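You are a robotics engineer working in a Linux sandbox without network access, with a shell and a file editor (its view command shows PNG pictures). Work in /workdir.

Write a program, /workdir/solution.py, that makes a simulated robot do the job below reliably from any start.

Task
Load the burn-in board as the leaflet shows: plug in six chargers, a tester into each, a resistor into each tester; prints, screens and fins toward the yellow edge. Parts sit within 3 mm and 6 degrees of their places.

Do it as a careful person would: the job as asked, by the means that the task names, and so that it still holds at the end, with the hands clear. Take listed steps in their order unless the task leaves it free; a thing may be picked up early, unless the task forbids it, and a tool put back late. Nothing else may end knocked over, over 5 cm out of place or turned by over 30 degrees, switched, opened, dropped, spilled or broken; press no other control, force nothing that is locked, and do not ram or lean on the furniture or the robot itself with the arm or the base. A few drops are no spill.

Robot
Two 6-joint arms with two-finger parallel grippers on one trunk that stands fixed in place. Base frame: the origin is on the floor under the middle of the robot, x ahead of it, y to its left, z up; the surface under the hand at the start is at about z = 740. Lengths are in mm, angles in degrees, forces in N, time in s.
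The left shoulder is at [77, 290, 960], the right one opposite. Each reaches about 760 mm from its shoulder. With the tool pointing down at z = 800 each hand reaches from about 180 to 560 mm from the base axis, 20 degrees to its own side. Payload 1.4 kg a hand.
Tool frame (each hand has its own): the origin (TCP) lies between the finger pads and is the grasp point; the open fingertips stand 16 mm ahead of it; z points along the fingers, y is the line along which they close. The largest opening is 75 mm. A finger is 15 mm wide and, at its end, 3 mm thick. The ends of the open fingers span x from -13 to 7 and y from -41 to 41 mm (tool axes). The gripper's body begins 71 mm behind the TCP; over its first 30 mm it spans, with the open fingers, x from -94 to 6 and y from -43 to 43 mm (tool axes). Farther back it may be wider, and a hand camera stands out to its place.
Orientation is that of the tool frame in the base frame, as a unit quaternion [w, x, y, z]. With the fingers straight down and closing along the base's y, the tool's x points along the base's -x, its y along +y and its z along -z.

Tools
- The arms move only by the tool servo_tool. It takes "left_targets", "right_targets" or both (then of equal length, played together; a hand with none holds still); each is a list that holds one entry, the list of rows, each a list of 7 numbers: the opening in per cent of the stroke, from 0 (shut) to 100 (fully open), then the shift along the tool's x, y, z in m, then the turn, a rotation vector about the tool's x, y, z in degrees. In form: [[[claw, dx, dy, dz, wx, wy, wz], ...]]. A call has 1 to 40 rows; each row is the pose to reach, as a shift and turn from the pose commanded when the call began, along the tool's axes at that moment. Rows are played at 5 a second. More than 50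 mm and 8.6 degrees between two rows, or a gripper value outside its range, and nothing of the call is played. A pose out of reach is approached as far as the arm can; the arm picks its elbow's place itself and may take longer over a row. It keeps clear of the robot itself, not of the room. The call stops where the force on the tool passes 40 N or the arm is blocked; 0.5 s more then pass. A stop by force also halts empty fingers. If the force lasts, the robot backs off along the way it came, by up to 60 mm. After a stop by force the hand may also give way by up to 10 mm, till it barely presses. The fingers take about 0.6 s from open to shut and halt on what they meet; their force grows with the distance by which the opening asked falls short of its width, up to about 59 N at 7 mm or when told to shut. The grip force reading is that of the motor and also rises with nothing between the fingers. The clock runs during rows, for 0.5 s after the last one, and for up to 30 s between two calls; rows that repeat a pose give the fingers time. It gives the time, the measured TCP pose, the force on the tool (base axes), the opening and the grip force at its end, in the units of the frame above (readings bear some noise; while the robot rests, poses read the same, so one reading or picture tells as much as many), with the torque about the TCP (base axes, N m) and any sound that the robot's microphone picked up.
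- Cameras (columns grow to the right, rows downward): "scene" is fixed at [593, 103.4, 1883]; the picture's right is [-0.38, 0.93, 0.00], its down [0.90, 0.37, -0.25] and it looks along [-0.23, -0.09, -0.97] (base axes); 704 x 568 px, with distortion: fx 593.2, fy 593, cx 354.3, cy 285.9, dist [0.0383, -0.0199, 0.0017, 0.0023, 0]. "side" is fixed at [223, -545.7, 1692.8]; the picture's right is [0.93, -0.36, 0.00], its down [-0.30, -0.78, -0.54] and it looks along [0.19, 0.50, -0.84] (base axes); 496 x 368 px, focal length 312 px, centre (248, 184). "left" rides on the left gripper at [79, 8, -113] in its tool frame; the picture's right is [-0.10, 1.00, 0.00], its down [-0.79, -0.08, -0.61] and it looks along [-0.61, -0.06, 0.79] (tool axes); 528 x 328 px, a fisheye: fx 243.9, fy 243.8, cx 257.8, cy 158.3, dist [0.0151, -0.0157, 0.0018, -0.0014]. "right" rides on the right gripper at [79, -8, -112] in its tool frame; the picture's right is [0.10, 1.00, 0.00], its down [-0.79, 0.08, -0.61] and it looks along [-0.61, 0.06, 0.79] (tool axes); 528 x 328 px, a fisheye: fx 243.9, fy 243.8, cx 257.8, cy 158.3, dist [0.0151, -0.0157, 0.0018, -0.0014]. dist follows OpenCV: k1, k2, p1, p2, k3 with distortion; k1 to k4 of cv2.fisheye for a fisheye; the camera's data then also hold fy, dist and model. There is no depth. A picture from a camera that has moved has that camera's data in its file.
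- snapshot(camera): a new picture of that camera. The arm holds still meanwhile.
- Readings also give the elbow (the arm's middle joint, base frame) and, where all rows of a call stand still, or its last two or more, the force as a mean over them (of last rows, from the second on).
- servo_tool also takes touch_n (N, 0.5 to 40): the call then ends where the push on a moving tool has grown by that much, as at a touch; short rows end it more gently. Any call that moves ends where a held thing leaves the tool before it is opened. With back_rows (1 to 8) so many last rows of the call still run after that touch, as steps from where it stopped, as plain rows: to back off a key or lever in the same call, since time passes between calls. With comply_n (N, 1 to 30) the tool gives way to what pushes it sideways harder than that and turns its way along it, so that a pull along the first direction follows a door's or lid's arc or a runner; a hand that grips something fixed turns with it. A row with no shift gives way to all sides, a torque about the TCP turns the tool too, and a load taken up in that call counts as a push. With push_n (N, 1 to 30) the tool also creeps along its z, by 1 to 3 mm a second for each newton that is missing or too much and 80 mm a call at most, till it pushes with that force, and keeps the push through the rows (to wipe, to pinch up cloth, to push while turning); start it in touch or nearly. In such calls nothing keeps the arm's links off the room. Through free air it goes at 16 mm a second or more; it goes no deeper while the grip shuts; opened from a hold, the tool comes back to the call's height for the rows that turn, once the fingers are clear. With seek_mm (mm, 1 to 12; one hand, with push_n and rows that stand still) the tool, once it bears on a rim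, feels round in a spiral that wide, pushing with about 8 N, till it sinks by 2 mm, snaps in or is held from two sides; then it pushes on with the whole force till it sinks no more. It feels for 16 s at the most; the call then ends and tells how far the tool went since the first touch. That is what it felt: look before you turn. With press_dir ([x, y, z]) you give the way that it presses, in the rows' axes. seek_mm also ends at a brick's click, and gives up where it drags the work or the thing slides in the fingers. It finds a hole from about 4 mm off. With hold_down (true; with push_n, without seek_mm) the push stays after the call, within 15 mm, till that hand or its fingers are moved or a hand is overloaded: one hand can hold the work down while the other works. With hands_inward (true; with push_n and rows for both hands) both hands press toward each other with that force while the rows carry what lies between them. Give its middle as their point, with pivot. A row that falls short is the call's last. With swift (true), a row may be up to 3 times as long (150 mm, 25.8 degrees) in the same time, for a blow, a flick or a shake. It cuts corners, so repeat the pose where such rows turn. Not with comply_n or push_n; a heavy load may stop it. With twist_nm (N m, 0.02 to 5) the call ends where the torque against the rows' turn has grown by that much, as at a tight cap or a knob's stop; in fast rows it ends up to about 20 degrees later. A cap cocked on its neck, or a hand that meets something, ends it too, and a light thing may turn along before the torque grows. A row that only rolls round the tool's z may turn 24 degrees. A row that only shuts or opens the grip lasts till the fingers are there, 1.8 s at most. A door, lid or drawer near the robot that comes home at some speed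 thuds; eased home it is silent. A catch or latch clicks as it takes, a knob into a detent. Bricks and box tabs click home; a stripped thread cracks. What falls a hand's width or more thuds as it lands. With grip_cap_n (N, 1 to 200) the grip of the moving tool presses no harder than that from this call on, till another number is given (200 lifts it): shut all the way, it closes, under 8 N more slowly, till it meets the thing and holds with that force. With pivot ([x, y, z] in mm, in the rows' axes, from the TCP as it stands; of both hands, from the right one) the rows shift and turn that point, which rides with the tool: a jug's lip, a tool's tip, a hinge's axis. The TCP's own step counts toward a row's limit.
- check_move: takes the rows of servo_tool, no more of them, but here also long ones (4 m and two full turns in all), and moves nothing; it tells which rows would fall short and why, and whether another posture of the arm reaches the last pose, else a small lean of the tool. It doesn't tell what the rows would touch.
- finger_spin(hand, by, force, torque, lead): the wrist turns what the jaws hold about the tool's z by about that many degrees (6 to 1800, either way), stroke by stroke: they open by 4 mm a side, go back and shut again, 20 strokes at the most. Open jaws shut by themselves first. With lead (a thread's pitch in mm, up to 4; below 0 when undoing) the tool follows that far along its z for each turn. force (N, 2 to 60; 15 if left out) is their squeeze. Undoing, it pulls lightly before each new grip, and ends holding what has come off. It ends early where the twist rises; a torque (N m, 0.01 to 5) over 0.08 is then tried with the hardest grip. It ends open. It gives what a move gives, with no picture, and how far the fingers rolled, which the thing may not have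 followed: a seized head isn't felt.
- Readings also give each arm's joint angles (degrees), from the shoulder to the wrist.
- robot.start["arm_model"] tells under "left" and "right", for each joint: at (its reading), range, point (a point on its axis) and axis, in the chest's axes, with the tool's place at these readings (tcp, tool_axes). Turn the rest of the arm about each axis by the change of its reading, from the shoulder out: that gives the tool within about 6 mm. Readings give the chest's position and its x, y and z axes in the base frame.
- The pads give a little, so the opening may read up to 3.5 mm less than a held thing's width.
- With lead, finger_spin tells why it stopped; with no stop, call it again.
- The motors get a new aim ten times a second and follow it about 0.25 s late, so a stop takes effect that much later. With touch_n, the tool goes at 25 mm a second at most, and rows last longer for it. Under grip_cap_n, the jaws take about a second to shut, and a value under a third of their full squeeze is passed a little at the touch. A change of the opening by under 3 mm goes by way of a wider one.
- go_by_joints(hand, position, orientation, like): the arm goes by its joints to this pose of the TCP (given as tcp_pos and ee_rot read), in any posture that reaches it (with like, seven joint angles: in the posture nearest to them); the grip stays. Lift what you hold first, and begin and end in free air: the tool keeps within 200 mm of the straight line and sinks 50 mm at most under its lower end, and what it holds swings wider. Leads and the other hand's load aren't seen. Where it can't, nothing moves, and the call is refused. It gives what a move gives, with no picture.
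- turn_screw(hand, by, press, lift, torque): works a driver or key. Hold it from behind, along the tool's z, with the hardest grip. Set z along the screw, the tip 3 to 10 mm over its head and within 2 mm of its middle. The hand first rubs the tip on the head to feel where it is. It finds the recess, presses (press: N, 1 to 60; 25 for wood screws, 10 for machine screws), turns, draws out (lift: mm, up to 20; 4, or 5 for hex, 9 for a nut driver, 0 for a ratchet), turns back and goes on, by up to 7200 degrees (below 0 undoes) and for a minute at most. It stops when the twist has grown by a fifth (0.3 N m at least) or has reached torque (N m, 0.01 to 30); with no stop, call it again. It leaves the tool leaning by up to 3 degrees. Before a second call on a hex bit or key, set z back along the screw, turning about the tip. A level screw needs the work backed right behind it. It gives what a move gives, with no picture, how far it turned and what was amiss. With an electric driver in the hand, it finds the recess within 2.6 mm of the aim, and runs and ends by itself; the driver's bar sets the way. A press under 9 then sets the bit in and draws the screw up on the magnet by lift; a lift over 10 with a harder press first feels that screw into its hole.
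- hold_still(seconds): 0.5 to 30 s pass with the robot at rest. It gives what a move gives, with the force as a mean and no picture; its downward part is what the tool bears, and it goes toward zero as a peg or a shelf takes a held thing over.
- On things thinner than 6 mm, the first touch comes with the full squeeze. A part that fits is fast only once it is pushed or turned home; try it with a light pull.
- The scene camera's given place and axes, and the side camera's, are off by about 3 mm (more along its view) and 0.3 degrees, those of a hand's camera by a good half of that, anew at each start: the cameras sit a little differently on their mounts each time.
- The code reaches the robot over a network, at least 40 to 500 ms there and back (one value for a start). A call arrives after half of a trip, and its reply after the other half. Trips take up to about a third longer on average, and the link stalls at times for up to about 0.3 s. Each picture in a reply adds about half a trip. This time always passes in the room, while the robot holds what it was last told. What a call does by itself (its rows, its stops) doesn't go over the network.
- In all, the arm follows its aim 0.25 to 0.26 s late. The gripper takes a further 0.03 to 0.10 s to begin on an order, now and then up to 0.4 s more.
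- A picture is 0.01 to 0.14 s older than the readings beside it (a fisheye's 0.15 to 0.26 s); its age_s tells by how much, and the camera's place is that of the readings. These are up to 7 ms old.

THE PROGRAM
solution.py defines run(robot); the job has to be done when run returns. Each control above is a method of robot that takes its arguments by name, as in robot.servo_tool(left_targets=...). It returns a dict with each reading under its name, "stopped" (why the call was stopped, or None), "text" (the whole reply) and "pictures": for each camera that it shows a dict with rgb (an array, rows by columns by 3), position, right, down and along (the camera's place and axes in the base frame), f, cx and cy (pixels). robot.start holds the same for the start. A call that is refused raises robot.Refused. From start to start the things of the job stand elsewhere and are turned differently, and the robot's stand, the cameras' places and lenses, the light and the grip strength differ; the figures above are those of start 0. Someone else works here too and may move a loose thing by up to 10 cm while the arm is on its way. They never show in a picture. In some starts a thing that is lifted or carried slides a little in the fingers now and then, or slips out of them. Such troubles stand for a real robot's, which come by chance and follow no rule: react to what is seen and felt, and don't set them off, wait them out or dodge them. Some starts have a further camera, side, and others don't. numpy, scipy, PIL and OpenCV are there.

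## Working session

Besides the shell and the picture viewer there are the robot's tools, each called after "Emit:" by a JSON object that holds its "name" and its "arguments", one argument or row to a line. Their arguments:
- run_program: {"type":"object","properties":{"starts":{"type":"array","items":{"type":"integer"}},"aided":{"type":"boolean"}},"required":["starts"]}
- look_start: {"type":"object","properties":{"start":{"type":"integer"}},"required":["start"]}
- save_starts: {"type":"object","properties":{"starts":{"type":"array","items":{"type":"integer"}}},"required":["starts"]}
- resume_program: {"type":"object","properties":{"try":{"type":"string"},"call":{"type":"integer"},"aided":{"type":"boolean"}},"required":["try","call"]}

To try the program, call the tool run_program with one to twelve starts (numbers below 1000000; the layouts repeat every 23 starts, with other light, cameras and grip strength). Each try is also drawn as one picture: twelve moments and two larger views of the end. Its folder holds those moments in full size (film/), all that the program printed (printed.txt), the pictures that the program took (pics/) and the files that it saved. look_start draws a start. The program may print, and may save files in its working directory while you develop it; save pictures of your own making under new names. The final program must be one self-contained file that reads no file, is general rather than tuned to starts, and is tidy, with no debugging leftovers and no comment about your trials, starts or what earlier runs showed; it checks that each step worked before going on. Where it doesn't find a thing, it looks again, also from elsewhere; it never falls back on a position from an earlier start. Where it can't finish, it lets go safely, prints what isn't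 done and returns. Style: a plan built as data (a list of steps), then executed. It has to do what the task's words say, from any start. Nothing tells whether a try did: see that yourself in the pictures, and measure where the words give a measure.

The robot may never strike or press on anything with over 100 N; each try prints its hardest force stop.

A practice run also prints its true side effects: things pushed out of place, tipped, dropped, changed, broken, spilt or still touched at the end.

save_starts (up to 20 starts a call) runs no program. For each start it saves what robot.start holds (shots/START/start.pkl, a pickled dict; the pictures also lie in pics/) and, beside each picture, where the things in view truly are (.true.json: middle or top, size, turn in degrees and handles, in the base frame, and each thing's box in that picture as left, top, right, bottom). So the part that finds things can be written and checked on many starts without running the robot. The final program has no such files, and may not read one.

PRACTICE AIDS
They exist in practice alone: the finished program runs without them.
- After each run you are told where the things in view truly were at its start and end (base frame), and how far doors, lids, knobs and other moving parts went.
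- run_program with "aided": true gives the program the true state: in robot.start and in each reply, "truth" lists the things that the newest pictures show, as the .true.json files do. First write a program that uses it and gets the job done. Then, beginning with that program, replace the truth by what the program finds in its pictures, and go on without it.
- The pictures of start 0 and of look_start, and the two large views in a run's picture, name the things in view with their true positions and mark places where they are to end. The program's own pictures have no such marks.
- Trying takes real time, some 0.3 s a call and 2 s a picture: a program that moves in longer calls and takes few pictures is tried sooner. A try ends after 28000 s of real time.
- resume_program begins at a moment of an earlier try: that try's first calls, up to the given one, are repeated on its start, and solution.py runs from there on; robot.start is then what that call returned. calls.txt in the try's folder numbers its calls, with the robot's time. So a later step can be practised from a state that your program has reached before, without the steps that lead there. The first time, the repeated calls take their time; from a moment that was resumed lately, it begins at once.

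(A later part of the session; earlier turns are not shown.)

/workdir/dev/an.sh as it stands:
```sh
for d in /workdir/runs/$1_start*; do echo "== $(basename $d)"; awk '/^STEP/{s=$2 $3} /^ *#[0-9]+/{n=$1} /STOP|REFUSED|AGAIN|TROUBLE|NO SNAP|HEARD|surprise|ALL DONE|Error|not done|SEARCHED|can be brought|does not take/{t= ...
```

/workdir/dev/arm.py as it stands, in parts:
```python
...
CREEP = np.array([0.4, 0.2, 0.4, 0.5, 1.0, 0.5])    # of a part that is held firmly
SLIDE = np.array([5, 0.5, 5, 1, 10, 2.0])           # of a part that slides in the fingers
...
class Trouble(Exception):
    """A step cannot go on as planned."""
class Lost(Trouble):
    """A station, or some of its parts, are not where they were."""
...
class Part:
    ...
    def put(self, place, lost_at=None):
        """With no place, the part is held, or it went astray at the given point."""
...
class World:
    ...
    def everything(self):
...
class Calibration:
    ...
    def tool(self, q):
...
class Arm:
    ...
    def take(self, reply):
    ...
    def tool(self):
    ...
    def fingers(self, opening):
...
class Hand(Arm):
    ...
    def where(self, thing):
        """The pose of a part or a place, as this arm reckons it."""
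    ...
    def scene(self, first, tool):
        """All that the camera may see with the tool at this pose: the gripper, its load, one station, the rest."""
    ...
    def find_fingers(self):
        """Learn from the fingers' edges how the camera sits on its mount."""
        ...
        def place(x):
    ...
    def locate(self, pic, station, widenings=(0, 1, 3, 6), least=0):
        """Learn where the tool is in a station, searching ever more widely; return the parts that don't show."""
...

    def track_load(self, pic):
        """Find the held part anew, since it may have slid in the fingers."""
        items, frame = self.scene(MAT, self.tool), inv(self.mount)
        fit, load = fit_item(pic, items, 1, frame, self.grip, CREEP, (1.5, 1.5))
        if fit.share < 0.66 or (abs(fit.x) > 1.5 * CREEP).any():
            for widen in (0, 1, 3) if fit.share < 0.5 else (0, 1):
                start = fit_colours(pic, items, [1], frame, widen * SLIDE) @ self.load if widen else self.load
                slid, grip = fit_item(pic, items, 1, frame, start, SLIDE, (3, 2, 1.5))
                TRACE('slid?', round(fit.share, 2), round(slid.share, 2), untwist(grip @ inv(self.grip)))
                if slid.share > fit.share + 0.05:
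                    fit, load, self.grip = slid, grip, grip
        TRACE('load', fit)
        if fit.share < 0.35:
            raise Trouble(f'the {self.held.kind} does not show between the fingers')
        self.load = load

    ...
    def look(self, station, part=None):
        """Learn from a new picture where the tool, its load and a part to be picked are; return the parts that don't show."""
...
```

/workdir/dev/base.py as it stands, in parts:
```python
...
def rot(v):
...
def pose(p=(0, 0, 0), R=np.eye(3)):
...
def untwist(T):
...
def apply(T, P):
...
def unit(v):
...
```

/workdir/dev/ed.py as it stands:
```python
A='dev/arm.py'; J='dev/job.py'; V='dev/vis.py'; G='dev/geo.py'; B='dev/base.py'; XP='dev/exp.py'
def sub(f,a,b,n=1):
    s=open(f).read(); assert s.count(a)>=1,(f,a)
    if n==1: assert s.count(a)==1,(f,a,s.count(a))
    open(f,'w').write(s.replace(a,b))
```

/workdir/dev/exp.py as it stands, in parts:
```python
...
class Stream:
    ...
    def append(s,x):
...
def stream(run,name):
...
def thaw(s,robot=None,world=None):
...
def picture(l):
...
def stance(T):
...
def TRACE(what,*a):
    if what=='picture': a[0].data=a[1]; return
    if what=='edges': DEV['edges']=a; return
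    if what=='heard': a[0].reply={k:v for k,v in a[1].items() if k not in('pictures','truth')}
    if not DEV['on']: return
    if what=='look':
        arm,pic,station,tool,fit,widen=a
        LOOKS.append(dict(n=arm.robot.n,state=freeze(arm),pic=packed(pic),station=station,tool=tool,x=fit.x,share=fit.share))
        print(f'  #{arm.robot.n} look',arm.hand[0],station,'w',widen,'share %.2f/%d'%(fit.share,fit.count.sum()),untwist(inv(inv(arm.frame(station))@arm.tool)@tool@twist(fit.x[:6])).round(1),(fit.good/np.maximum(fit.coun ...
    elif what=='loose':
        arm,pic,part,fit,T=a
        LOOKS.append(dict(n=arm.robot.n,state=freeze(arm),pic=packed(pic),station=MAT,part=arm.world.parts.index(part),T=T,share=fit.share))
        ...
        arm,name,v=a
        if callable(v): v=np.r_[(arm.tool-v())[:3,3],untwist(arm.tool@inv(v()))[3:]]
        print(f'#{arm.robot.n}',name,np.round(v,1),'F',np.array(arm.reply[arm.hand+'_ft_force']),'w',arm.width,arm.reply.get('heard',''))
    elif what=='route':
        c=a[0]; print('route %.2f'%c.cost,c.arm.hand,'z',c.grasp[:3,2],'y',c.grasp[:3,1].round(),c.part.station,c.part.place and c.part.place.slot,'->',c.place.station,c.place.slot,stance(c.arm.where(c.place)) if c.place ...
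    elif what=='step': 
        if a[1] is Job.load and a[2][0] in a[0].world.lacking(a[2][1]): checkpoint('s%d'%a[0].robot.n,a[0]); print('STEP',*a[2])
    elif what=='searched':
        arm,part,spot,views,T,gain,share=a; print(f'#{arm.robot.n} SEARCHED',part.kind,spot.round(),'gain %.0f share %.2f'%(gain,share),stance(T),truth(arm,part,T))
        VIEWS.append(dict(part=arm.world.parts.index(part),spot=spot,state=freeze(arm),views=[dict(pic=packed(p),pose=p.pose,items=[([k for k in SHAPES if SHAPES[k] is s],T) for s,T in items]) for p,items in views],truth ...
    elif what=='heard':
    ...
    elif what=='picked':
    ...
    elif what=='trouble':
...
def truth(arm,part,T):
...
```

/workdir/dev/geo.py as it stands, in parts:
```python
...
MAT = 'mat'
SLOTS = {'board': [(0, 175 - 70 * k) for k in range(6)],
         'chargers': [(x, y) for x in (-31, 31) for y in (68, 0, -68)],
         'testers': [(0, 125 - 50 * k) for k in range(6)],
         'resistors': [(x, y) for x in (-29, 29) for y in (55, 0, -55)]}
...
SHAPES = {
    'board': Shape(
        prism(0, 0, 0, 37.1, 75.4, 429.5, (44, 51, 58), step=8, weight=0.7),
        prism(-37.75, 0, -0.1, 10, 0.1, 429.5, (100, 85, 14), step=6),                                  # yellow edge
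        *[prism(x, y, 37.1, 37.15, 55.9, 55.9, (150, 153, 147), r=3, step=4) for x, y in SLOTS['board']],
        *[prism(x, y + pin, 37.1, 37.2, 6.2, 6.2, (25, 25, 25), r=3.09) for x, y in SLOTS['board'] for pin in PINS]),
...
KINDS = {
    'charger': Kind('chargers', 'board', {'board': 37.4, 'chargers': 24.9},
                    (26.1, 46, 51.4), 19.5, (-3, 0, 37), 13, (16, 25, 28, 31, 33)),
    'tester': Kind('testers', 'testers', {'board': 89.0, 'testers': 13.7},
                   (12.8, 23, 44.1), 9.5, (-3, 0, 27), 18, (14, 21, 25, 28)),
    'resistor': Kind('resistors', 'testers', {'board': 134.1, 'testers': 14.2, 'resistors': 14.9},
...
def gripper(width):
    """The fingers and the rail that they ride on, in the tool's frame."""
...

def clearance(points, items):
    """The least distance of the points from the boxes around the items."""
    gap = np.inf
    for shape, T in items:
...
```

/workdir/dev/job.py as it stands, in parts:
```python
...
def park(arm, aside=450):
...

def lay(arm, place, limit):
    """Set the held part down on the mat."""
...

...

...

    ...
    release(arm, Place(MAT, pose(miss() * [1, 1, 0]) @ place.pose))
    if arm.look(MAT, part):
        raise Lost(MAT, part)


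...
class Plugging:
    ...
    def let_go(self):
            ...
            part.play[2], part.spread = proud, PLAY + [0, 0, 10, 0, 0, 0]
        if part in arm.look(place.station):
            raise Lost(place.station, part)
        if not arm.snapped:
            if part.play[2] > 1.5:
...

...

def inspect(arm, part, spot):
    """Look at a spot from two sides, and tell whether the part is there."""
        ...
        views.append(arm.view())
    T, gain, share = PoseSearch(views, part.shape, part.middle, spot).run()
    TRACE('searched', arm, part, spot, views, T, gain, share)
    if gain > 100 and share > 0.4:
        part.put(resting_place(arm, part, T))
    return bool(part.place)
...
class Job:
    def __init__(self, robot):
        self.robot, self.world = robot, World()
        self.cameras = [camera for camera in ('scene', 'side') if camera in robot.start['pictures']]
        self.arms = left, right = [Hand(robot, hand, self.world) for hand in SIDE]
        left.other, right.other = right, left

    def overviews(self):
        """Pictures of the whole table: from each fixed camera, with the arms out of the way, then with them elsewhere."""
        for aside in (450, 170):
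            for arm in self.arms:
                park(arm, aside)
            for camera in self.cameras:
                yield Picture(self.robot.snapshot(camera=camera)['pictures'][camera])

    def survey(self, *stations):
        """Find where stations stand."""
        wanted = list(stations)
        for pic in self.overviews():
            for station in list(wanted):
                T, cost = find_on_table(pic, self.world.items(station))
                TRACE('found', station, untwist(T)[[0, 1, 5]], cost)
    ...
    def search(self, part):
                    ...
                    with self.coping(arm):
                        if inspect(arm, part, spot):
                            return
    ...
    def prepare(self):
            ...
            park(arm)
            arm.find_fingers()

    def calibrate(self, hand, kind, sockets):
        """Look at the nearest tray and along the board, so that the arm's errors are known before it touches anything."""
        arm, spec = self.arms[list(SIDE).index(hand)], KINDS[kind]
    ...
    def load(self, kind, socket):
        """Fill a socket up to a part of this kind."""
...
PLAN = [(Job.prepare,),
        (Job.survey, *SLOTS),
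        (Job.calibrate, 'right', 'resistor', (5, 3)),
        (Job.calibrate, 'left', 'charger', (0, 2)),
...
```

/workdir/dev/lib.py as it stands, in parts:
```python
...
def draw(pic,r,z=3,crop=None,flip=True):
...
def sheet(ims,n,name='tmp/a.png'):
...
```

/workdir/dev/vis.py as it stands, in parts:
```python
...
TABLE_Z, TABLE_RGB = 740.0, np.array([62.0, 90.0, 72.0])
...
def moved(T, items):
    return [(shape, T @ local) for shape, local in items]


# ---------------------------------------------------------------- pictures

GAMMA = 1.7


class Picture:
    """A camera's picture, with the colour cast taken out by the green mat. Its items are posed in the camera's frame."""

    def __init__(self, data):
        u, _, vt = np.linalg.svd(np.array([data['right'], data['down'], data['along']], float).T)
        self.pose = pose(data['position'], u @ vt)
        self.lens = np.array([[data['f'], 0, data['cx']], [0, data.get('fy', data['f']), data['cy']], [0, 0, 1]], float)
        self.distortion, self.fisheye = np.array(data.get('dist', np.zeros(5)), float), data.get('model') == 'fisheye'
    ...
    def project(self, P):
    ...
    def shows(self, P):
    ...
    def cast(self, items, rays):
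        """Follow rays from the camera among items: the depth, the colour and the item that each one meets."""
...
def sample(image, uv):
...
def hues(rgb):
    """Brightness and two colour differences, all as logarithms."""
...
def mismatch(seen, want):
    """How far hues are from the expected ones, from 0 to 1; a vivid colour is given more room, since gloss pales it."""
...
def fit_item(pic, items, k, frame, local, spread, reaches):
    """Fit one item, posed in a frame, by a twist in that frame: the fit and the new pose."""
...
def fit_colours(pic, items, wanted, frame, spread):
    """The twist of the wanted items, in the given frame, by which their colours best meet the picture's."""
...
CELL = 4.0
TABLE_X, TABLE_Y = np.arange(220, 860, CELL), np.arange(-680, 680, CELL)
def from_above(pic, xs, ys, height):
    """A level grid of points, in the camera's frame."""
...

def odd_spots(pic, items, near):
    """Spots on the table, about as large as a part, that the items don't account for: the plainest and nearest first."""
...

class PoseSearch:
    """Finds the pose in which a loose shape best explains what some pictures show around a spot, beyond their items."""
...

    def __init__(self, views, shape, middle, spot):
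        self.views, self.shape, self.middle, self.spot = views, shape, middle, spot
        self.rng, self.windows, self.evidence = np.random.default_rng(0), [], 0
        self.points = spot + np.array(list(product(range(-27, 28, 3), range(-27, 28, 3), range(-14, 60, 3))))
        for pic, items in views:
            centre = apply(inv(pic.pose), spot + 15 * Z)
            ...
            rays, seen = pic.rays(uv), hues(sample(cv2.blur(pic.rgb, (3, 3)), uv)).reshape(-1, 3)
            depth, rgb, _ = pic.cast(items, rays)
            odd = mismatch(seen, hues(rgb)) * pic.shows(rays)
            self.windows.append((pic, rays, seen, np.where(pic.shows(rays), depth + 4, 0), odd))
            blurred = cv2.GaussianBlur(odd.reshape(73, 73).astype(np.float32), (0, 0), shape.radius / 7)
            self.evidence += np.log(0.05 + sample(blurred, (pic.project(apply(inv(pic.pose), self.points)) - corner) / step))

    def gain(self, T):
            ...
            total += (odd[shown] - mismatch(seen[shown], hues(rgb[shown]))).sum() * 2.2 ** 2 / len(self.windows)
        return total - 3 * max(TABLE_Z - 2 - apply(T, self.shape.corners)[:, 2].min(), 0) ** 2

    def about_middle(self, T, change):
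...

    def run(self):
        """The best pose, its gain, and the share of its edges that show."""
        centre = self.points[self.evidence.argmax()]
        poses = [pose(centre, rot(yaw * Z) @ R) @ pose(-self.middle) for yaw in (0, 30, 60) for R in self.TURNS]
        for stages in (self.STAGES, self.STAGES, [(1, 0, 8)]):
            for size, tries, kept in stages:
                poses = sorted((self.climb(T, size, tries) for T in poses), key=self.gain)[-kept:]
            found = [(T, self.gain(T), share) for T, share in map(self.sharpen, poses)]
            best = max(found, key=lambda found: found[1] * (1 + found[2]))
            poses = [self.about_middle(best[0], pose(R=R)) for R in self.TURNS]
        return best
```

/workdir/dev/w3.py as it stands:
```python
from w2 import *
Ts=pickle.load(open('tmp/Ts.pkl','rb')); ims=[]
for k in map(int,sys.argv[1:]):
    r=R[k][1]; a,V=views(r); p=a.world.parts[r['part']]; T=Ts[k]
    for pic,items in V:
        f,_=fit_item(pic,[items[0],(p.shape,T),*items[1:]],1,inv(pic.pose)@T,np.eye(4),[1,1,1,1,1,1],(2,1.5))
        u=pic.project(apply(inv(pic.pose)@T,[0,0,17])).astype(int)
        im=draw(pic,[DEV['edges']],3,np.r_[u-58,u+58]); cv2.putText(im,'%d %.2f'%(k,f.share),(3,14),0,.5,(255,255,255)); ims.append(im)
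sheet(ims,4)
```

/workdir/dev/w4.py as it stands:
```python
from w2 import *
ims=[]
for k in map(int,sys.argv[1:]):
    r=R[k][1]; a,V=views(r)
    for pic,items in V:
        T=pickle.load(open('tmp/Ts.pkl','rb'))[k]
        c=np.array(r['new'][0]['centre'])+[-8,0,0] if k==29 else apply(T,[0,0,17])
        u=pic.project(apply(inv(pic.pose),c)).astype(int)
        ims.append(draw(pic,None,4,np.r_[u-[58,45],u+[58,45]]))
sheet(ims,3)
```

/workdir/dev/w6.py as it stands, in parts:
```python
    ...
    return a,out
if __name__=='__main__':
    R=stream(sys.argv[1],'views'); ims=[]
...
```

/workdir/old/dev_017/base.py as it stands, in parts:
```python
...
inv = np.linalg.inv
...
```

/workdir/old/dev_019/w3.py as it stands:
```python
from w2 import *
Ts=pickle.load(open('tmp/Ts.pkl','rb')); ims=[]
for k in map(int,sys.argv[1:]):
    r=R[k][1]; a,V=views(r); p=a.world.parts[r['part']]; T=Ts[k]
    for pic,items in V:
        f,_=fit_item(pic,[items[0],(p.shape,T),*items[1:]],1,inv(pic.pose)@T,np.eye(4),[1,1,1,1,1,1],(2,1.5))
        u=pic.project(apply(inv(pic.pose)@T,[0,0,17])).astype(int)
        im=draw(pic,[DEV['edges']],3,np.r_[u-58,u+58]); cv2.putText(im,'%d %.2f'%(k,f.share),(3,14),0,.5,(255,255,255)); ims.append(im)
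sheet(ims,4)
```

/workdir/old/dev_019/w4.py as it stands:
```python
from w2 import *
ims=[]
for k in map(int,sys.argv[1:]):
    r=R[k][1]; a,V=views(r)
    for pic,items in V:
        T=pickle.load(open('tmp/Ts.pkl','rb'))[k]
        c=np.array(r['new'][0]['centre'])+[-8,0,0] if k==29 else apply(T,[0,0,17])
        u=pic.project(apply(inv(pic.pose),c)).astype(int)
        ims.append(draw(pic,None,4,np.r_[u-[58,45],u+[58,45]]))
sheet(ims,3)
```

```bash
cd /workdir; PYTHONPATH=dev python3 - <<'E'
from ed import *
s=open(V).read(); a=s.index('def odd_spots'); b=s.index('class PoseSearch')
s=s[:a]+'''class Overview:
    """The table as a fixed camera shows it, cell by cell, and how odd each cell looks, given the items on the table."""

    def __init__(self, pic, items):
        table = from_above(pic, TABLE_X, TABLE_Y, 20)
        self.points, self.shown = apply(pic.pose, table), pic.shows(table)
        self.seen = hues(sample(cv2.blur(pic.rgb, (3, 3)), pic.project(table)))
        self.want = hues(pic.cast(moved(inv(pic.pose), items), unit(table).reshape(-1, 3))[1]).reshape(table.shape)
        self.odd = np.min([mismatch(self.seen, np.roll(self.want, by, (0, 1))) for by in product((-1, 0, 1), repeat=2)], 0)

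    def clutter(self, pic, rays):
        """Which rays of another camera end on what is odd here, such as the leaflet, or off the table."""
        rays, origin = rays @ pic.pose[:3, :3].T, pic.pose[:3, 3] - self.points[0, 0]
        cells = (origin + rays * origin[2] / np.maximum(-rays[:, 2:], 0.01)) / CELL
        odd = cv2.dilate(cv2.medianBlur(self.odd.astype(np.float32), 5), np.ones((7, 7)))
        odd[[0, -1]] = odd[:, [0, -1]] = 1
        return sample(odd, cells[:, 1::-1])[:, 0] > 0.5

    def new_spots(self, first, near):
        """Spots about as large as a part that have become odd since the first overview: the plainest and nearest first."""
        same = cv2.erode((abs(self.want - first.want).max(2) < 0.02).astype(np.uint8), np.ones((5, 5)))
        odd = np.where(same, 3 * mismatch(self.seen, first.seen), self.odd)
        odd = (np.clip(3 * odd - 0.5, 0, 1) * self.shown).astype(np.float32)
        score = (cv2.GaussianBlur(odd, (0, 0), 3) - 1.5 * cv2.GaussianBlur(odd, (0, 0), 14)).clip(0)
        score, spots = score / (1 + (norm((self.points - near)[..., :2], axis=2) / 150) ** 2), []
        TRACE('odd', odd)
        while len(spots) < 3 and score.max() > 0.03:
            spots.append(self.points.reshape(-1, 3)[score.argmax()])
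            TRACE('spot', spots[-1].round(), score.max().round(2))
            score[norm(self.points - spots[-1], axis=2) < 60] = 0
        return spots


'''+s[b:]
open(V,'w').write(s)
sub(V,'def __init__(self, views, shape, middle, spot):','def __init__(self, views, first, shape, middle, spot):')
sub(V,'''            depth, rgb, _ = pic.cast(items, rays)
            odd = mismatch(seen, hues(rgb)) * pic.shows(rays)
''','''            depth, rgb, who = pic.cast(items, rays)
            odd = mismatch(seen, hues(rgb)) * pic.shows(rays) * ((who >= 0) | ~first.clutter(pic, rays))
''')
sub(XP,"    if what=='edges': DEV['edges']=a; return\n","    if what in('edges','odd'): DEV[what]=a; return\n")
E
cat > dev/cases.py <<'E'
from lib import *
import glob,json,sys
def loadpic(f):
    d=json.load(open(f[:-4]+'.json')); d['rgb']=cv2.imread(f)[...,::-1]; return Picture(d)
def first(run,a,cam='scene'):
    f=sorted(glob.glob(f'runs/{run}/pics/*_{cam}.png'))[1]; w=World(); w.stations=a.world.stations
    return Overview(loadpic(f),w.everything())
def views(r):
    out=[]
    for v in r['views']:
        pic=picture(v)
        if 'state' in v: a=thaw(v['state']); pic.pose=a.tool@a.mount; out.append((pic,a.scene(MAT,a.tool)))
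        else: a=thaw(r['state']); pic.pose=v['pose']; out.append((pic,[(SHAPES[n[0]] if n else gripper(75),T) for n,T in v['items']]))
    return a,out
R=[(d[5:],r) for d in sorted(glob.glob('runs/019_start*')) for r in stream(d[5:],'views')]
for d in sorted(glob.glob('runs/0[2-9]*_start*/views.pkl')):
    for r in stream(d.split('/')[1],'views'):
        t=r['truth']; t=(t['things'] if isinstance(t,dict) else t) or []; kind=list(KINDS)[r['part']//6]
        r['new']=sorted([x for x in t if kind in x['name'] and x.get('tilt',0)>8 and norm((x['centre']-r['spot'])[:2])<45],key=lambda x:norm(x['centre']-r['spot']))
        R.append((d.split('/')[1],r))
E
cat > dev/w7.py <<'E'
from cases import *
out=[];ims=[]
for k,(run,r) in enumerate(R):
    if 'scene' not in r: continue
    a=thaw(r['state']); o=Overview(picture(dict(pic=r['scene'])),a.world.everything()); f=first(run,a)
    S=o.new_spots(f,r['lost_at'])
    out.append('%d:%s'%(k,','.join('%.0f'%norm((s-r['new'][0]['centre'])[:2]) for s in S) if r['new'] else '?'))
    if k in(5,18): ims.append(DEV['odd'][0])
print(' '.join(out))
run,r=R[52]; a=thaw(r['state']); f=first(run,a); o=Overview(loadpic('runs/021_start8/pics/285_scene.png'),a.world.everything()); print(o.new_spots(f,np.array([590,-131,760])))
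ims+=[DEV['odd'][0],f.odd]
sheet([cv2.resize((i*255).astype(np.uint8),None,fx=2,fy=2) for i in ims],2)
E
python3 dev/w7.py
```

```text
0:13,164,191 1:8,130,456 2:7,183,131 3:21,248,244 4:75,9,247 5:124,8,342 6:3,215,242 7:13,260 8:7,161,196 9:4,167,327 10:13,167,72 11:97,4,269 12:? 13:18,151,144 14:39,23,167 15:11,178,478 16:12,129,230 17:9,172,309 18:? 19:4,177,148 20:11,290,83 21:3,268,66 22:3,85,219 23:8,208,233 24:15,151,86 25:8,109,167 26:? 27:19,209,95 28:53,9,114 29:117,10,312 30:128,148,112 31:8,71,130 32:9,113,195 33:? 34:21,121,104 35:12,172,382 36:13,132,378 37:9,193,189 38:9,78,108 39:14,399,216 40:? 41:5,268,143 42:222,13,498 43:5,115,324 44:? 45:6,168,222 46:4,177,59 47:12,48,148 48:9,224,110 49:6,130,95 50:8,246,150 51:12,147,401
[array([ 560., -152.,  760.]), array([488.,  28., 760.]), array([ 620., -152.,  760.])]
```

View /workdir/tmp/a.png

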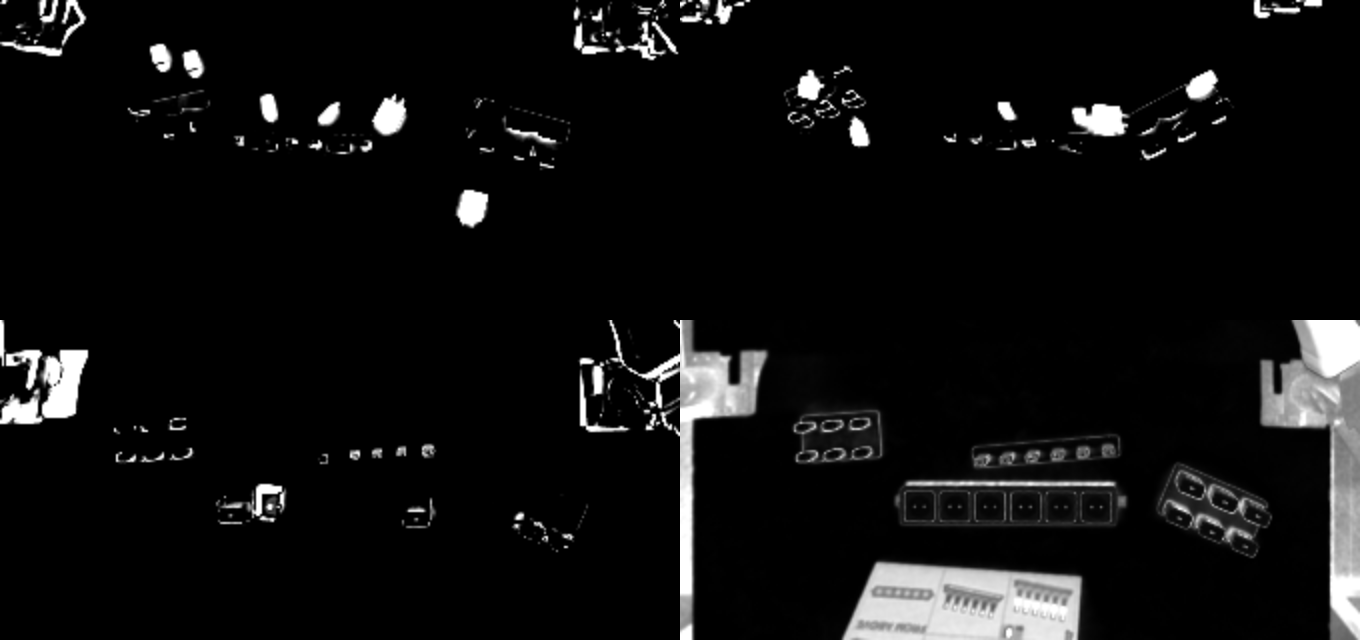

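```bash
cd /workdir; cat > dev/w2.py <<'E'
from cases import *
def one(k):
    run,r=R[k]; a,V=views(r); p=a.world.parts[r['part']]; f=first(run,a); t=time.process_time()
    T,g,sh=PoseSearch(V,f,p.shape,p.middle,r['spot']).run()
    n=r['new'][0] if r['new'] else None
    e=n and norm(apply(T,[0,0,16.3 if p.kind=='charger' else 17.5])-n['centre']).round()
    print(k,p.kind[0],'%.0f %.2f'%(g,sh),stance(T).split(' yaw')[0].replace(' tilt ',''),'e%d'%e if n else '',round(np.degrees(np.arccos(T[2,2]))-n['tilt']) if n else '',flush=True)
    return T
if __name__=='__main__':
    from multiprocessing import Pool
    ks=[int(a) for a in sys.argv[1:]] or range(len(R))
    Ts=Pool(2).map(one,ks,1)
    D=pickle.load(open('tmp/Td.pkl','rb')) if os.path.exists('tmp/Td.pkl') else {}
    pickle.dump({**D,**dict(zip(ks,Ts))},open('tmp/Td.pkl','wb'))
    ims=[]
    for k,T in zip(ks,Ts):
        r=R[k][1]; a,V=views(r); p=a.world.parts[r['part']]; pic,items=V[0]
        u=pic.project(apply(inv(pic.pose)@T,[0,0,17])); uv=u+np.stack(np.meshgrid(*[np.arange(50,-50,-1.1)]*2),-1)
        m=pic.cast(items+[(p.shape,inv(pic.pose)@T)],pic.rays(uv))[1].reshape(91,91,3)
        im=(255*(np.hstack([sample(pic.rgb,uv),m])[...,::-1].clip(0,255)/255)**.7).astype(np.uint8).copy(); cv2.putText(im,str(k),(3,14),0,.5,(0,0,255)); ims.append(im)
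    sheet(ims,min(8,len(ims)))
E
cat > dev/w2.sh <<'E'
export OMP_NUM_THREADS=1 OPENBLAS_NUM_THREADS=1; python3 dev/w2.py $* | sort -n | sed 's/  */ /g' | paste -d'|' - - - - - -
E
sed -i 's/Ts.pkl/Td.pkl/' dev/w3.py dev/w4.py; time sh dev/w2.sh
```

```text
0 c 1485 0.92 B1 e9 1|1 t 490 0.54 B4 e3 -4|2 r 783 0.55 B13 e5 -13|3 c 1836 0.78 B1 e7 -1|4 r 790 0.54 B13 e5 -12|5 t 290 0.52 S0 e4 0
6 c 1846 0.63 B1 e13 1|7 c 1308 0.95 U39 e4 -1|8 t 386 0.84 F1 e4 1|9 r 652 0.60 F19 e6 4|10 c 1263 0.91 S20 e4 0|11 r 670 0.69 F19 e6 2
12 c 1605 0.98 U0 |13 c 898 0.83 F11 e7 -1|14 t 123 0.41 S39 e23 89|15 r 664 0.61 F0 e8 -2|16 r 785 0.59 F0 e9 -2|17 t 173 0.88 U1 e8 1
18 c 1789 0.98 U0 |19 c 628 0.85 H0 e2 0|20 t 116 0.37 S35 e38 123|21 r 543 0.65 B33 e7 0|22 c 1543 0.87 F27 e3 -2|23 r 774 0.58 B11 e11 -11
24 c 841 0.93 F1 e2 -1|25 c 1903 0.88 F1 e8 -1|26 t 862 0.71 F1 |27 r 809 0.56 B14 e12 -14|28 c 2190 0.86 F2 e9 -1|29 r 81 0.40 B8 e10 -7
30 t 504 0.83 U2 e9 0|31 c 1733 0.81 U44 e8 0|32 c 1958 0.88 B13 e4 -1|33 t 421 0.52 B1 |34 r 963 0.83 B1 e9 0|35 c 1235 0.88 F0 e4 0
36 r 1017 0.78 B2 e37 90|37 t 398 0.64 B2 e5 -1|38 c 1676 0.67 B1 e4 1|39 c 908 0.79 B18 e6 1|40 t 63 0.10 S43 |41 r 775 0.63 B6 e8 -6
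42 c 1098 0.87 F1 e5 0|43 r 401 0.81 S18 e9 0|44 t 587 0.97 U1 |45 c 725 0.83 U44 e7 0|46 c 931 0.83 F45 e8 0|47 t 424 0.91 U2 e8 2
48 r 724 0.48 F23 e9 2|49 r 693 0.79 F32 e8 -1|50 t 226 0.42 S17 e7 -15|51 c 1639 0.72 B1 e5 -1|52 c 332 0.18 S27 e16 26|53 c 277 0.30 S38 
54 c 314 0.28 U41 e15 -49|55 c 530 0.90 B1 e9 1|56 c 11 0.34 S42 |57 c 356 0.30 S31 e16 30|58 c 3 0.00 B20 |59 c 261 0.42 S40 
60 c -138 0.00 S22 |61 c 361 0.24 S30 e14 29|62 c 6 0.12 B24 |63 c 1509 0.75 B1 e5 -1||
real	4m37.681s
user	8m52.620s
sys	0m1.294s
```

```bash
cd /workdir; PYTHONPATH=dev python3 - <<'E'
from ed import *
s=open(G).read(); a=s.index('\n\ndef clearance'); open(G,'w').write(s[:a])
sub(V,'''    return [(shape, T @ local) for shape, local in items]
''','''    return [(shape, T @ local) for shape, local in items]


def gaps(points, items):
    """How far each point is from the boxes around the items; inside one, below zero."""
    gap = np.full(len(points), np.inf)
    for shape, T in items:
        outside = abs((points - T[:3, 3]) @ T[:3, :3] - shape.centre) - shape.half
        gap = np.minimum(gap, norm(outside.clip(0), axis=1) + outside.max(1).clip(None, 0))
    return gap


def clearance(points, items):
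    return gaps(points, items).min()
''')
sub(V,'''        self.views, self.shape, self.middle, self.spot = views, shape, middle, spot
        self.rng, self.windows, self.evidence = np.random.default_rng(0), [], 0
        self.points = spot + np.array(list(product(range(-27, 28, 3), range(-27, 28, 3), range(-14, 60, 3))))
''','''        self.views, self.shape, self.middle, self.rng, self.windows = views, shape, middle, np.random.default_rng(0), []
        self.points = spot + np.array(list(product(range(-33, 34, 3), range(-33, 34, 3), range(-14, 75, 3))))
        self.body = shape.edges['point'][shape.edges['point'][:, 2] >= 0][::3]
        self.others = [item for item in moved(views[0][0].pose, views[0][1][1:]) if clearance(self.points, [item]) < 20]
        self.evidence = np.where(gaps(self.points, self.others) > shape.half.min() - 3, 0, -np.inf)
''')
sub(V,"(pic.project(apply(inv(pic.pose), self.points)) - corner) / step))","(pic.project(apply(inv(pic.pose), self.points)) - corner) / step))[:, 0]")
sub(V,'''        return total - 3 * max(TABLE_Z - 2 - apply(T, self.shape.corners)[:, 2].min(), 0) ** 2
''','''        gap = min(apply(T, self.shape.corners)[:, 2].min() - TABLE_Z, clearance(apply(T, self.body), self.others))
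        return total - 3 * min(gap + 2, 0) ** 2
''')
E
time sh dev/w2.sh
```

```text
0 c 1485 0.92 B1 e9 1|1 t 490 0.54 B4 e3 -4|2 r 783 0.55 B13 e5 -13|3 c 1836 0.78 B1 e7 -1|4 r 790 0.54 B13 e5 -12|5 t 290 0.52 S0 e4 0
6 c 1846 0.63 B1 e13 1|7 c 1308 0.95 U39 e4 -1|8 t 386 0.84 F1 e4 1|9 r 666 0.49 F17 e6 3|10 c 1263 0.91 S20 e4 0|11 r 677 0.69 F19 e5 2
12 c 1605 0.98 U0 |13 c 898 0.83 F11 e7 -1|14 t 171 0.41 B31 e19 81|15 r 664 0.61 F0 e8 -2|16 r 785 0.58 F0 e9 -2|17 t 173 0.88 U1 e8 1
18 c 1789 0.98 U0 |19 c 628 0.85 H0 e2 0|20 t 78 0.78 U0 e3 0|21 r 541 0.65 B33 e7 0|22 c 1543 0.87 F27 e3 -2|23 r 774 0.58 B11 e11 -11
24 c 841 0.93 F1 e2 -1|25 c 1903 0.88 F1 e8 -1|26 t 863 0.71 F1 |27 r 811 0.56 B14 e12 -14|28 c 2190 0.86 F2 e9 -1|29 r 79 0.41 B9 e10 -7
30 t 504 0.83 U2 e9 0|31 c 1631 0.81 U44 e8 0|32 c 1958 0.88 B13 e4 -1|33 t 421 0.52 B1 |34 r 963 0.83 B1 e9 0|35 c 1235 0.88 F0 e4 0
36 r 1016 0.78 B2 e37 90|37 t 398 0.64 B2 e5 -1|38 c 1676 0.67 B1 e4 1|39 c 908 0.79 B18 e6 1|40 t 65 0.11 S40 |41 r 775 0.63 B6 e8 -6
42 c 1098 0.87 F1 e5 0|43 r 401 0.82 S18 e9 0|44 t 587 0.97 U1 |45 c 627 0.83 U44 e7 0|46 c 777 0.84 F45 e8 0|47 t 424 0.91 U2 e8 2
48 r 727 0.50 F22 e9 3|49 r 693 0.79 F32 e8 -1|50 t 239 0.44 S16 e7 -16|51 c 1639 0.72 B1 e5 -1|52 c 288 0.29 B22 e17 22|53 c 277 0.24 U35 
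54 c 332 0.28 B23 e17 23|55 c 530 0.90 B1 e9 1|56 c 0 0.07 F27 |57 c 284 0.18 S37 e24 4|58 c -54 0.21 F45 |59 c 257 0.15 S20 
60 c 0 0.01 B25 |61 c 283 0.29 B34 e26 32|62 c -576 0.03 S42 |63 c 1509 0.75 B1 e5 -1||
real	5m24.890s
user	10m21.593s
sys	0m1.508s
```

```bash
cd /workdir; cat > dev/w8.py <<'E'
from cases import *
Ts=pickle.load(open('tmp/Td.pkl','rb')); ims=[]
for k in map(int,sys.argv[1:]):
    run,r=R[k]; a,V=views(r); p=a.world.parts[r['part']]; S=PoseSearch(V,first(run,a),p.shape,p.middle,r['spot'])
    print(k,r['spot'],S.points[S.evidence.argmax()],[(n['centre'],n['tilt']) for n in r['new']])
    for (pic,rays,seen,behind,odd),(_,items) in zip(S.windows,V):
        uv=cv2.resize(pic.project(rays).reshape(73,73,2),(219,219))
        m=pic.cast(items+[(p.shape,inv(pic.pose)@Ts[k])],pic.rays(uv))[1].reshape(219,219,3)
        o=cv2.resize(odd.reshape(73,73),(219,219))[...,None].repeat(3,2)*255
        ims+=[(255*(x[::-1,::-1,::-1].clip(0,255)/255)**.7).astype(np.uint8) for x in (sample(pic.rgb,uv),m,o)]
sheet(ims,6)
E
python3 dev/w8.py 14 29 40 50 52
```

```text
14 [449. 127. 760.] [452. 160. 761.] [([449.0, 127.0, 766.0], 0)]
29 [616. -48. 760.] [601. -51. 782.] [([617.0, -38.0, 783.0], 90)]
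40 [ 388. -272.  760.] [ 421. -260.  788.] []
50 [524.  -4. 760.] [509. -10. 776.] [([523.0, 2.0, 764.0], 122)]
52 [ 548. -144.  760.] [ 581. -162.  788.] [([583.0, -144.0, 789.0], 90)]
```

View /workdir/tmp/a.png

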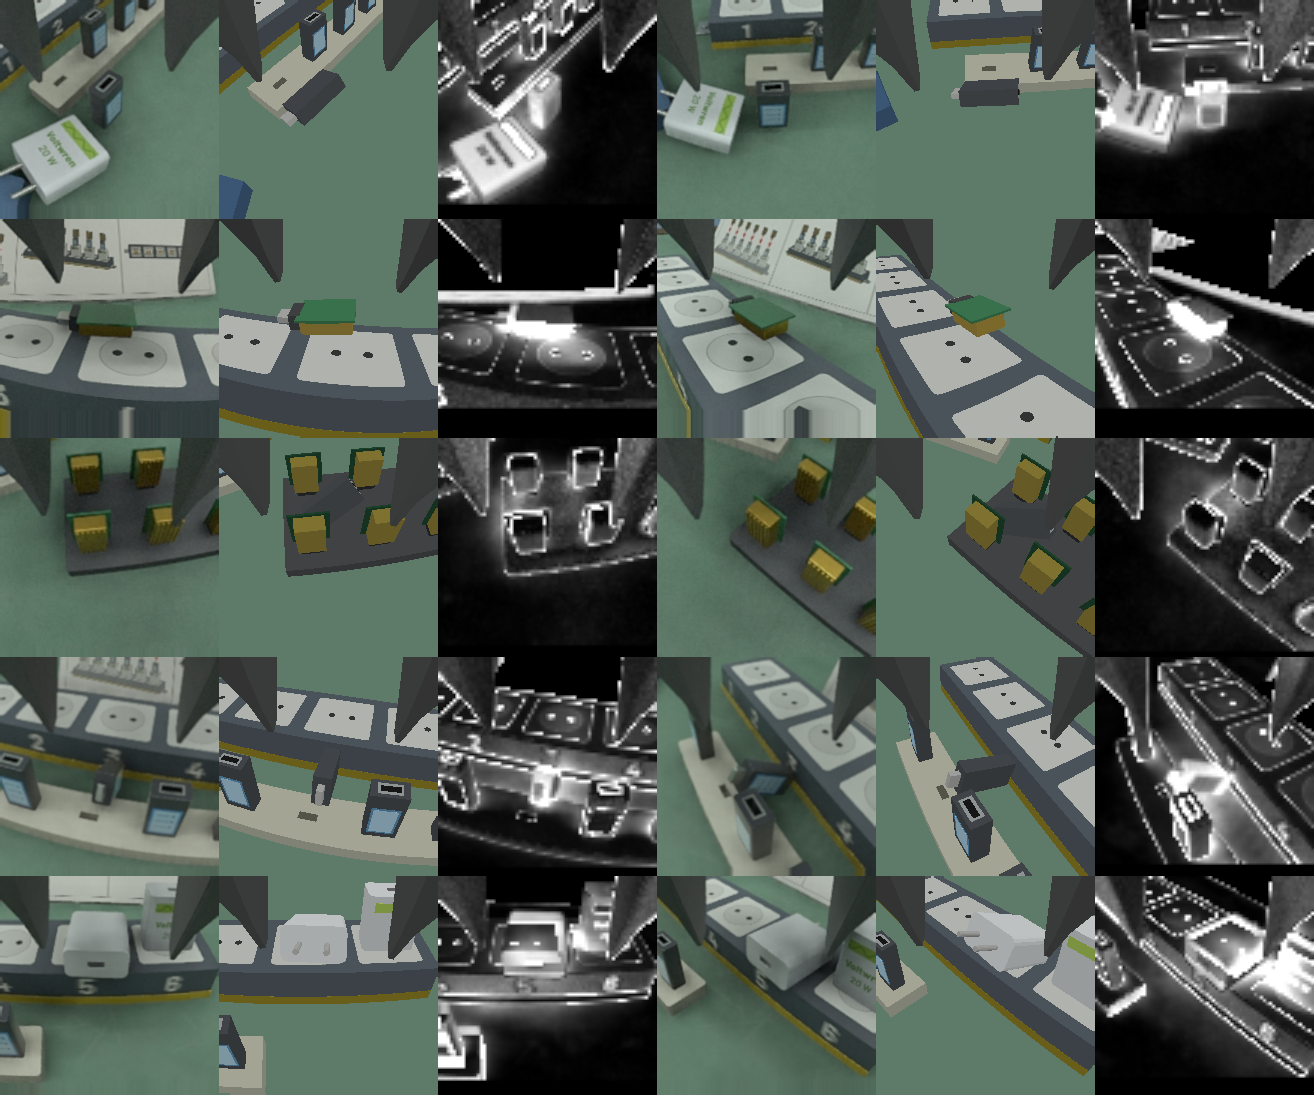

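```bash
cd /workdir; PYTHONPATH=dev python3 - <<'E'
from ed import *
sub(V,'''    def run(self):
        """The best pose, its gain, and the share of its edges that show."""
        centre = self.points[self.evidence.argmax()]
''','''    def around(self, centre):
        """The best pose near a point, its gain, and the share of its edges that show."""
''')
s=open(V).read()+'''
    def run(self):
        """The pose, or None if the shape isn't there."""
        least, found = 0.4, None
        for _ in range(3):
            centre = self.points[self.evidence.argmax()]
            self.evidence[norm(self.points - centre, axis=1) < 22] = -np.inf
            T, gain, share = self.around(centre)
            TRACE('around', T, gain, share)
            if gain > 50 and share > least:
                least, found = share, T
            if least > 0.5:
                break
        return found
'''
open(V,'w').write(s)
sub(J,'''def inspect(arm, part, spot):''','''def inspect(arm, part, spot, first):''')
sub(J,'''    T, gain, share = PoseSearch(views, part.shape, part.middle, spot).run()
    TRACE('searched', arm, part, spot, views, T, gain, share)
    if gain > 100 and share > 0.4:
''','''    T = PoseSearch(views, first, part.shape, part.middle, spot).run()
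    TRACE('searched', arm, part, spot, views, T)
    if T is not None:
''')
sub(XP,"""arm,part,spot,views,T,gain,share=a; print(f'#{arm.robot.n} SEARCHED',part.kind,spot.round(),'gain %.0f share %.2f'%(gain,share),stance(T),truth(arm,part,T))""",
"""arm,part,spot,views,T=a; print(f'#{arm.robot.n} SEARCHED',part.kind,spot[:2].round(),' '.join('%.0f/%.2f'%x[1:] for x in DEV.pop('around')),*([] if T is None else [stance(T),truth(arm,part,T)]))""")
sub(XP,"    if what in('edges','odd'): DEV[what]=a; return\n","    if what in('edges','odd'): DEV[what]=a; return\n    if what=='around': DEV.setdefault(what,[]).append(a); return\n")
sub(J,'''        self.cameras = [camera for camera in ('scene', 'side') if camera in robot.start['pictures']]
''','''        self.cameras = [camera for camera in ('scene', 'side') if camera in robot.start['pictures']]
        self.first = {}    # each camera's overview before anything is touched
''')
sub(J,'''    def overviews(self):
        """Pictures of the whole table: from each fixed camera, with the arms out of the way, then with them elsewhere."""
        for aside in (450, 170):
            for arm in self.arms:
                park(arm, aside)
            for camera in self.cameras:
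                yield Picture(self.robot.snapshot(camera=camera)['pictures'][camera])
''','''    def picture(self, camera):
        return Picture(self.robot.snapshot(camera=camera)['pictures'][camera])

    def pictures(self):
        """The whole table from each fixed camera: with the arms out of the way, then with them elsewhere."""
        for aside, camera in product((450, 170), self.cameras):
            for arm in self.arms:
                park(arm, aside)
            yield camera, self.picture(camera)
''')
sub(J,'''        for pic in self.overviews():
            for station''','''        for _, pic in self.pictures():
            for station''')
sub(J,'''        for pic in self.overviews():
            spots = odd_spots(pic, moved(inv(pic.pose), self.world.everything()), part.lost_at)
''','''        for camera, pic in self.pictures():
            spots = Overview(pic, self.world.everything()).new_spots(self.first[camera], part.lost_at)
''')
sub(J,"if inspect(arm, part, spot):","if inspect(arm, part, spot, self.first['scene']):")
sub(J,'''            arm.find_fingers()
''','''            arm.find_fingers()
        self.survey(*SLOTS)
        self.first = {camera: Overview(self.picture(camera), self.world.everything()) for camera in self.cameras}
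''')
sub(J,"        (Job.survey, *SLOTS),\n","")
sub(J,'''    if arm.look(MAT, part):
        raise Lost(MAT, part)
''','''    confirm(arm, part)
''')
sub(J,'''        if part in arm.look(place.station):
            raise Lost(place.station, part)
''','''        confirm(arm, part)
''')
sub(J,'''def lay(arm''','''def confirm(arm, part):
    if part in arm.look(part.station, part):
        part.put(None, arm.where(part)[:3, 3])
        raise Trouble(f'the {part.kind} has not stayed where it was put')


def lay(arm''')
s=open(A).read(); a=s.index('    def track_load'); b=s.index("        TRACE('load', fit)")
s=s[:a]+'''    def slides(self, pic, items):
        """Guesses how the held part lies after a slide: by its colours, ever farther off, and tilted about its front."""
        for widen in (0, 1, 3):
            load = fit_colours(pic, items, [1], inv(self.mount), widen * SLIDE) @ self.load if widen else self.load
            pivot = pose(apply(load, np.multiply(self.held.spec.size, [-0.5, 0, 0.8])))
            yield [pivot @ pose(R=rot(tilt * Y)) @ inv(pivot) @ load for tilt in range(-14 * widen, 14 * widen + 1, 14)]

    def track_load(self, pic):
        """Find the held part anew, since it may have slid in the fingers."""
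        items, frame = self.scene(MAT, self.tool), inv(self.mount)
        fit, load = fit_item(pic, items, 1, frame, self.grip, CREEP, (1.5, 1.5))
        if fit.share < 0.66 or (abs(fit.x) > 1.5 * CREEP).any():
            firm = fit.share
            for guesses in self.slides(pic, items):
                slid, grip = max((fit_item(pic, items, 1, frame, guess, SLIDE, (4, 3, 2, 1.5)) for guess in guesses),
                                 key=lambda found: found[0].worth)
                TRACE('slid?', round(fit.share, 2), round(slid.share, 2), untwist(grip @ inv(self.load)))
                if slid.share > max(firm + 0.05, fit.share):
                    fit, load, self.grip = slid, grip, grip
                if fit.share > 0.8 or fit.share > 0.62 and firm > 0.5 and len(guesses) > 1:
                    break
'''+s[b:]
open(A,'w').write(s)
E
cat > dev/sl.py <<'E'
from lib import *
import glob,re,sys
C=[]
for d in sorted(sum([glob.glob(f'runs/{r}_*') for r in sys.argv[1:]],[])):
    n=0; ns=set()
    for l in open(d+'/printed.txt'):
        m=re.match(r' *#(\d+) (look|loose)',l); n=int(m.group(1)) if m else n
        m=re.match(r' *(?:slid\?|SLID) ([\d.]+) ',l)
        if m and float(m.group(1))<.5: ns.add(n)
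    if ns:
        L={l['n']:l for l in stream(d[5:],'looks') if l['n'] in ns}; C+=[(d[5:],l) for l in L.values()]
def one(k):
    run,l=C[k]; a=thaw(l['state']); pic=picture(l); got=[]
    global TRACE
    old=TRACE
    def TRACE(w,*x):
        if w=='slid?': got.append(x[1])
        if w=='load': got.append(round(x[0].share,2))
        old(w,*x)
    L0=a.load; t=time.process_time()
    try: a.locate(pic,l['station']); a.track_load(pic)
    except Trouble as e: got.append('T')
    TRACE=old; v=untwist(a.load@inv(L0))
    fit_item(pic,a.scene(MAT,a.tool),1,inv(a.mount),a.load,CREEP/10,(1.5,)); im=draw(pic,[DEV['edges']],1,[180,30,340,200]); cv2.putText(im,str(k),(3,14),0,.5,(0,0,255))
    return '%d %s %s (%.0f %.0f r%.0f) %.0fs'%(k,a.held.kind[0],' '.join(map(str,got)).replace('0.','.'),v[0],v[2],v[4],time.process_time()-t),im
from multiprocessing import Pool
O=Pool(2).map(one,range(len(C)),1); print(' | '.join(o[0] for o in O)); sheet([o[1] for o in O],9)
pickle.dump([(r,l['n']) for r,l in C],open('tmp/sl.pkl','wb'))
E
OMP_NUM_THREADS=1 python3 dev/sl.py 016 017 021
```

```text
multiprocessing.pool.RemoteTraceback: 
"""
Traceback (most recent call last):
  File "/workdir/dev/sl.py", line 21, in one
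    try: a.locate(pic,l['station']); a.track_load(pic)
         ~~~~~~~~^^^^^^^^^^^^^^^^^^
  File "arm.py", line 415, in locate
  File "arm.py", line 205, in q
  File "arm.py", line 200, in motors
AttributeError: 'Hand' object has no attribute 'reading'. Did you mean: 'bearing'?
"""

The above exception was the direct cause of the following exception:

Traceback (most recent call last):
  File "/workdir/dev/sl.py", line 27, in <module>
    O=Pool(2).map(one,range(len(C)),1); print(' | '.join(o[0] for o in O)); sheet([o[1] for o in O],9)
AttributeError: 'Hand' object has no attribute 'reading'
```

View /workdir/tmp/a.png

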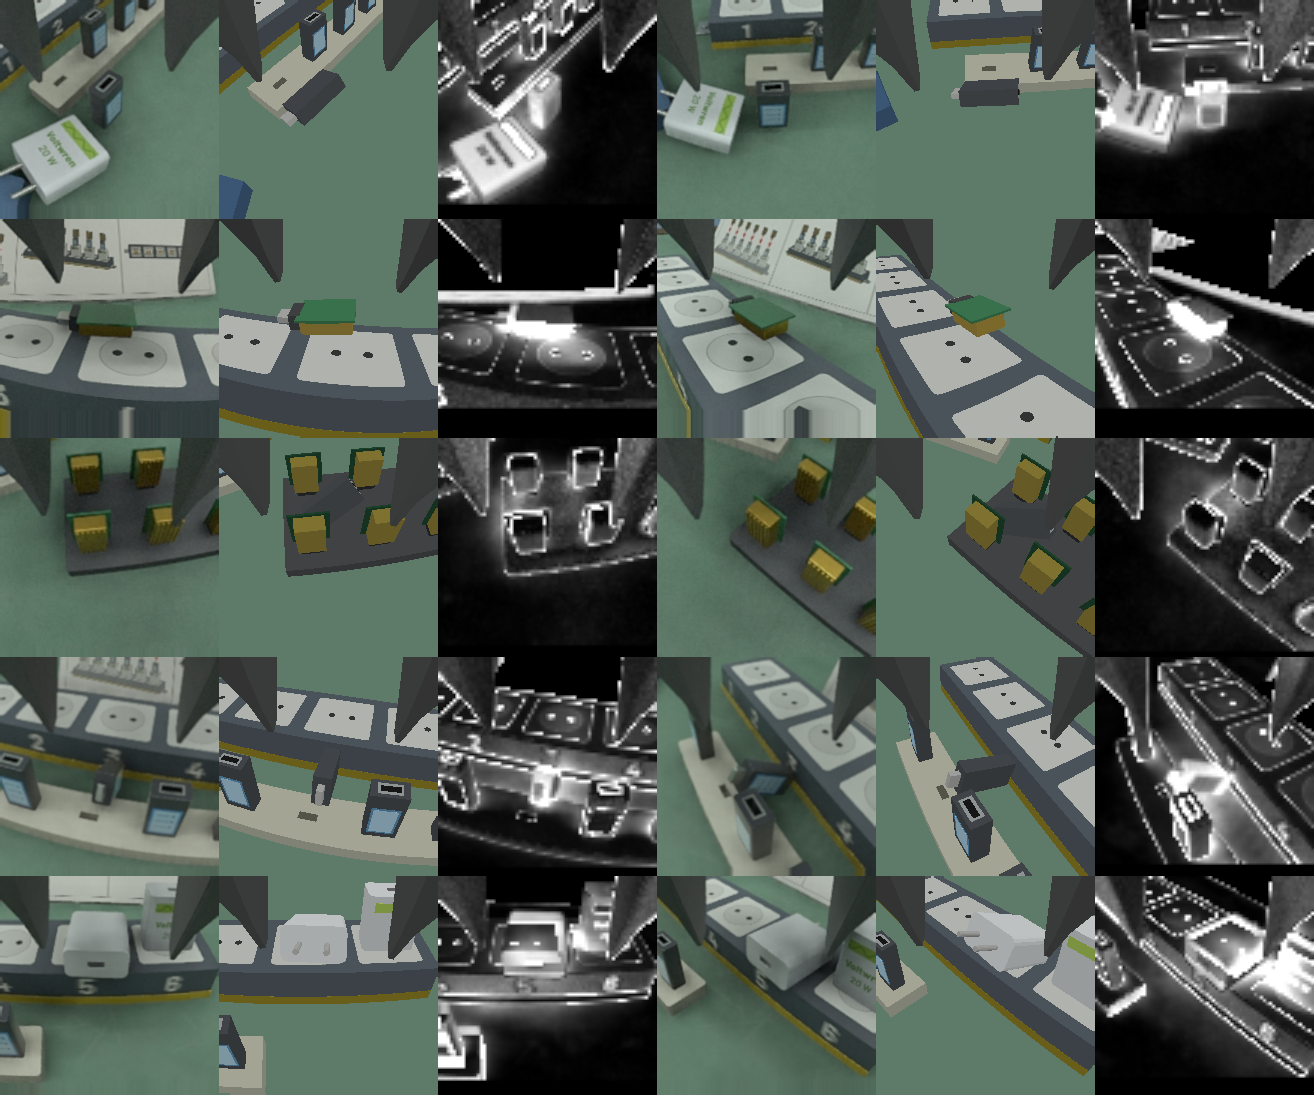

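```bash
cd /workdir; PYTHONPATH=dev python3 - <<'E'
from ed import *
sub('dev/sl.py',"got=[]\n","got=[]\n    if not hasattr(a,'reading'): a.snapped=False; a.take(a.reply)\n")
E
OMP_NUM_THREADS=1 python3 dev/sl.py 016 017 021 2>&1 | tail -3
```

```text
0 c  (8 5 r-3) 2s | 1 t  (1 1 r-0) 1s | 2 c  (1 3 r-1) 1s | 3 c  (3 1 r-5) 1s | 4 c  (3 2 r-3) 1s | 5 r  (3 1 r-9) 2s | 6 c  (8 5 r27) 2s | 7 c  (1 2 r-2) 1s | 8 c  (0 0 r-4) 0s | 9 c  (4 2 r-4) 1s | 10 c  (5 4 r-3) 1s | 11 c  (1 0 r-5) 2s | 12 r  (6 2 r-14) 1s | 13 c  (2 3 r-3) 2s | 14 c  (1 3 r-1) 1s | 15 c  (5 -6 r25) 2s | 16 t  (1 1 r-0) 2s | 17 c  (1 1 r-3) 0s | 18 c  (2 3 r-1) 0s | 19 r  (4 2 r-11) 1s | 20 c  (2 1 r-5) 1s | 21 c  (3 1 r-3) 1s | 22 c  (1 2 r-2) 2s | 23 c  (1 0 r-5) 0s | 24 t  (8 8 r-4) 1s | 25 c  (2 1 r-3) 1s | 26 c  (-3 -3 r-0) 2s | 27 c  (2 2 r-2) 1s | 28 r  (6 2 r-16) 1s | 29 c  (3 -2 r-4) 1s | 30 c  (19 14 r-12) 2s | 31 c T (0 0 r-0) 2s | 32 c  (3 1 r-3) 3s | 33 c  (2 2 r9) 2s | 34 c  (-0 3 r-1) 1s
```

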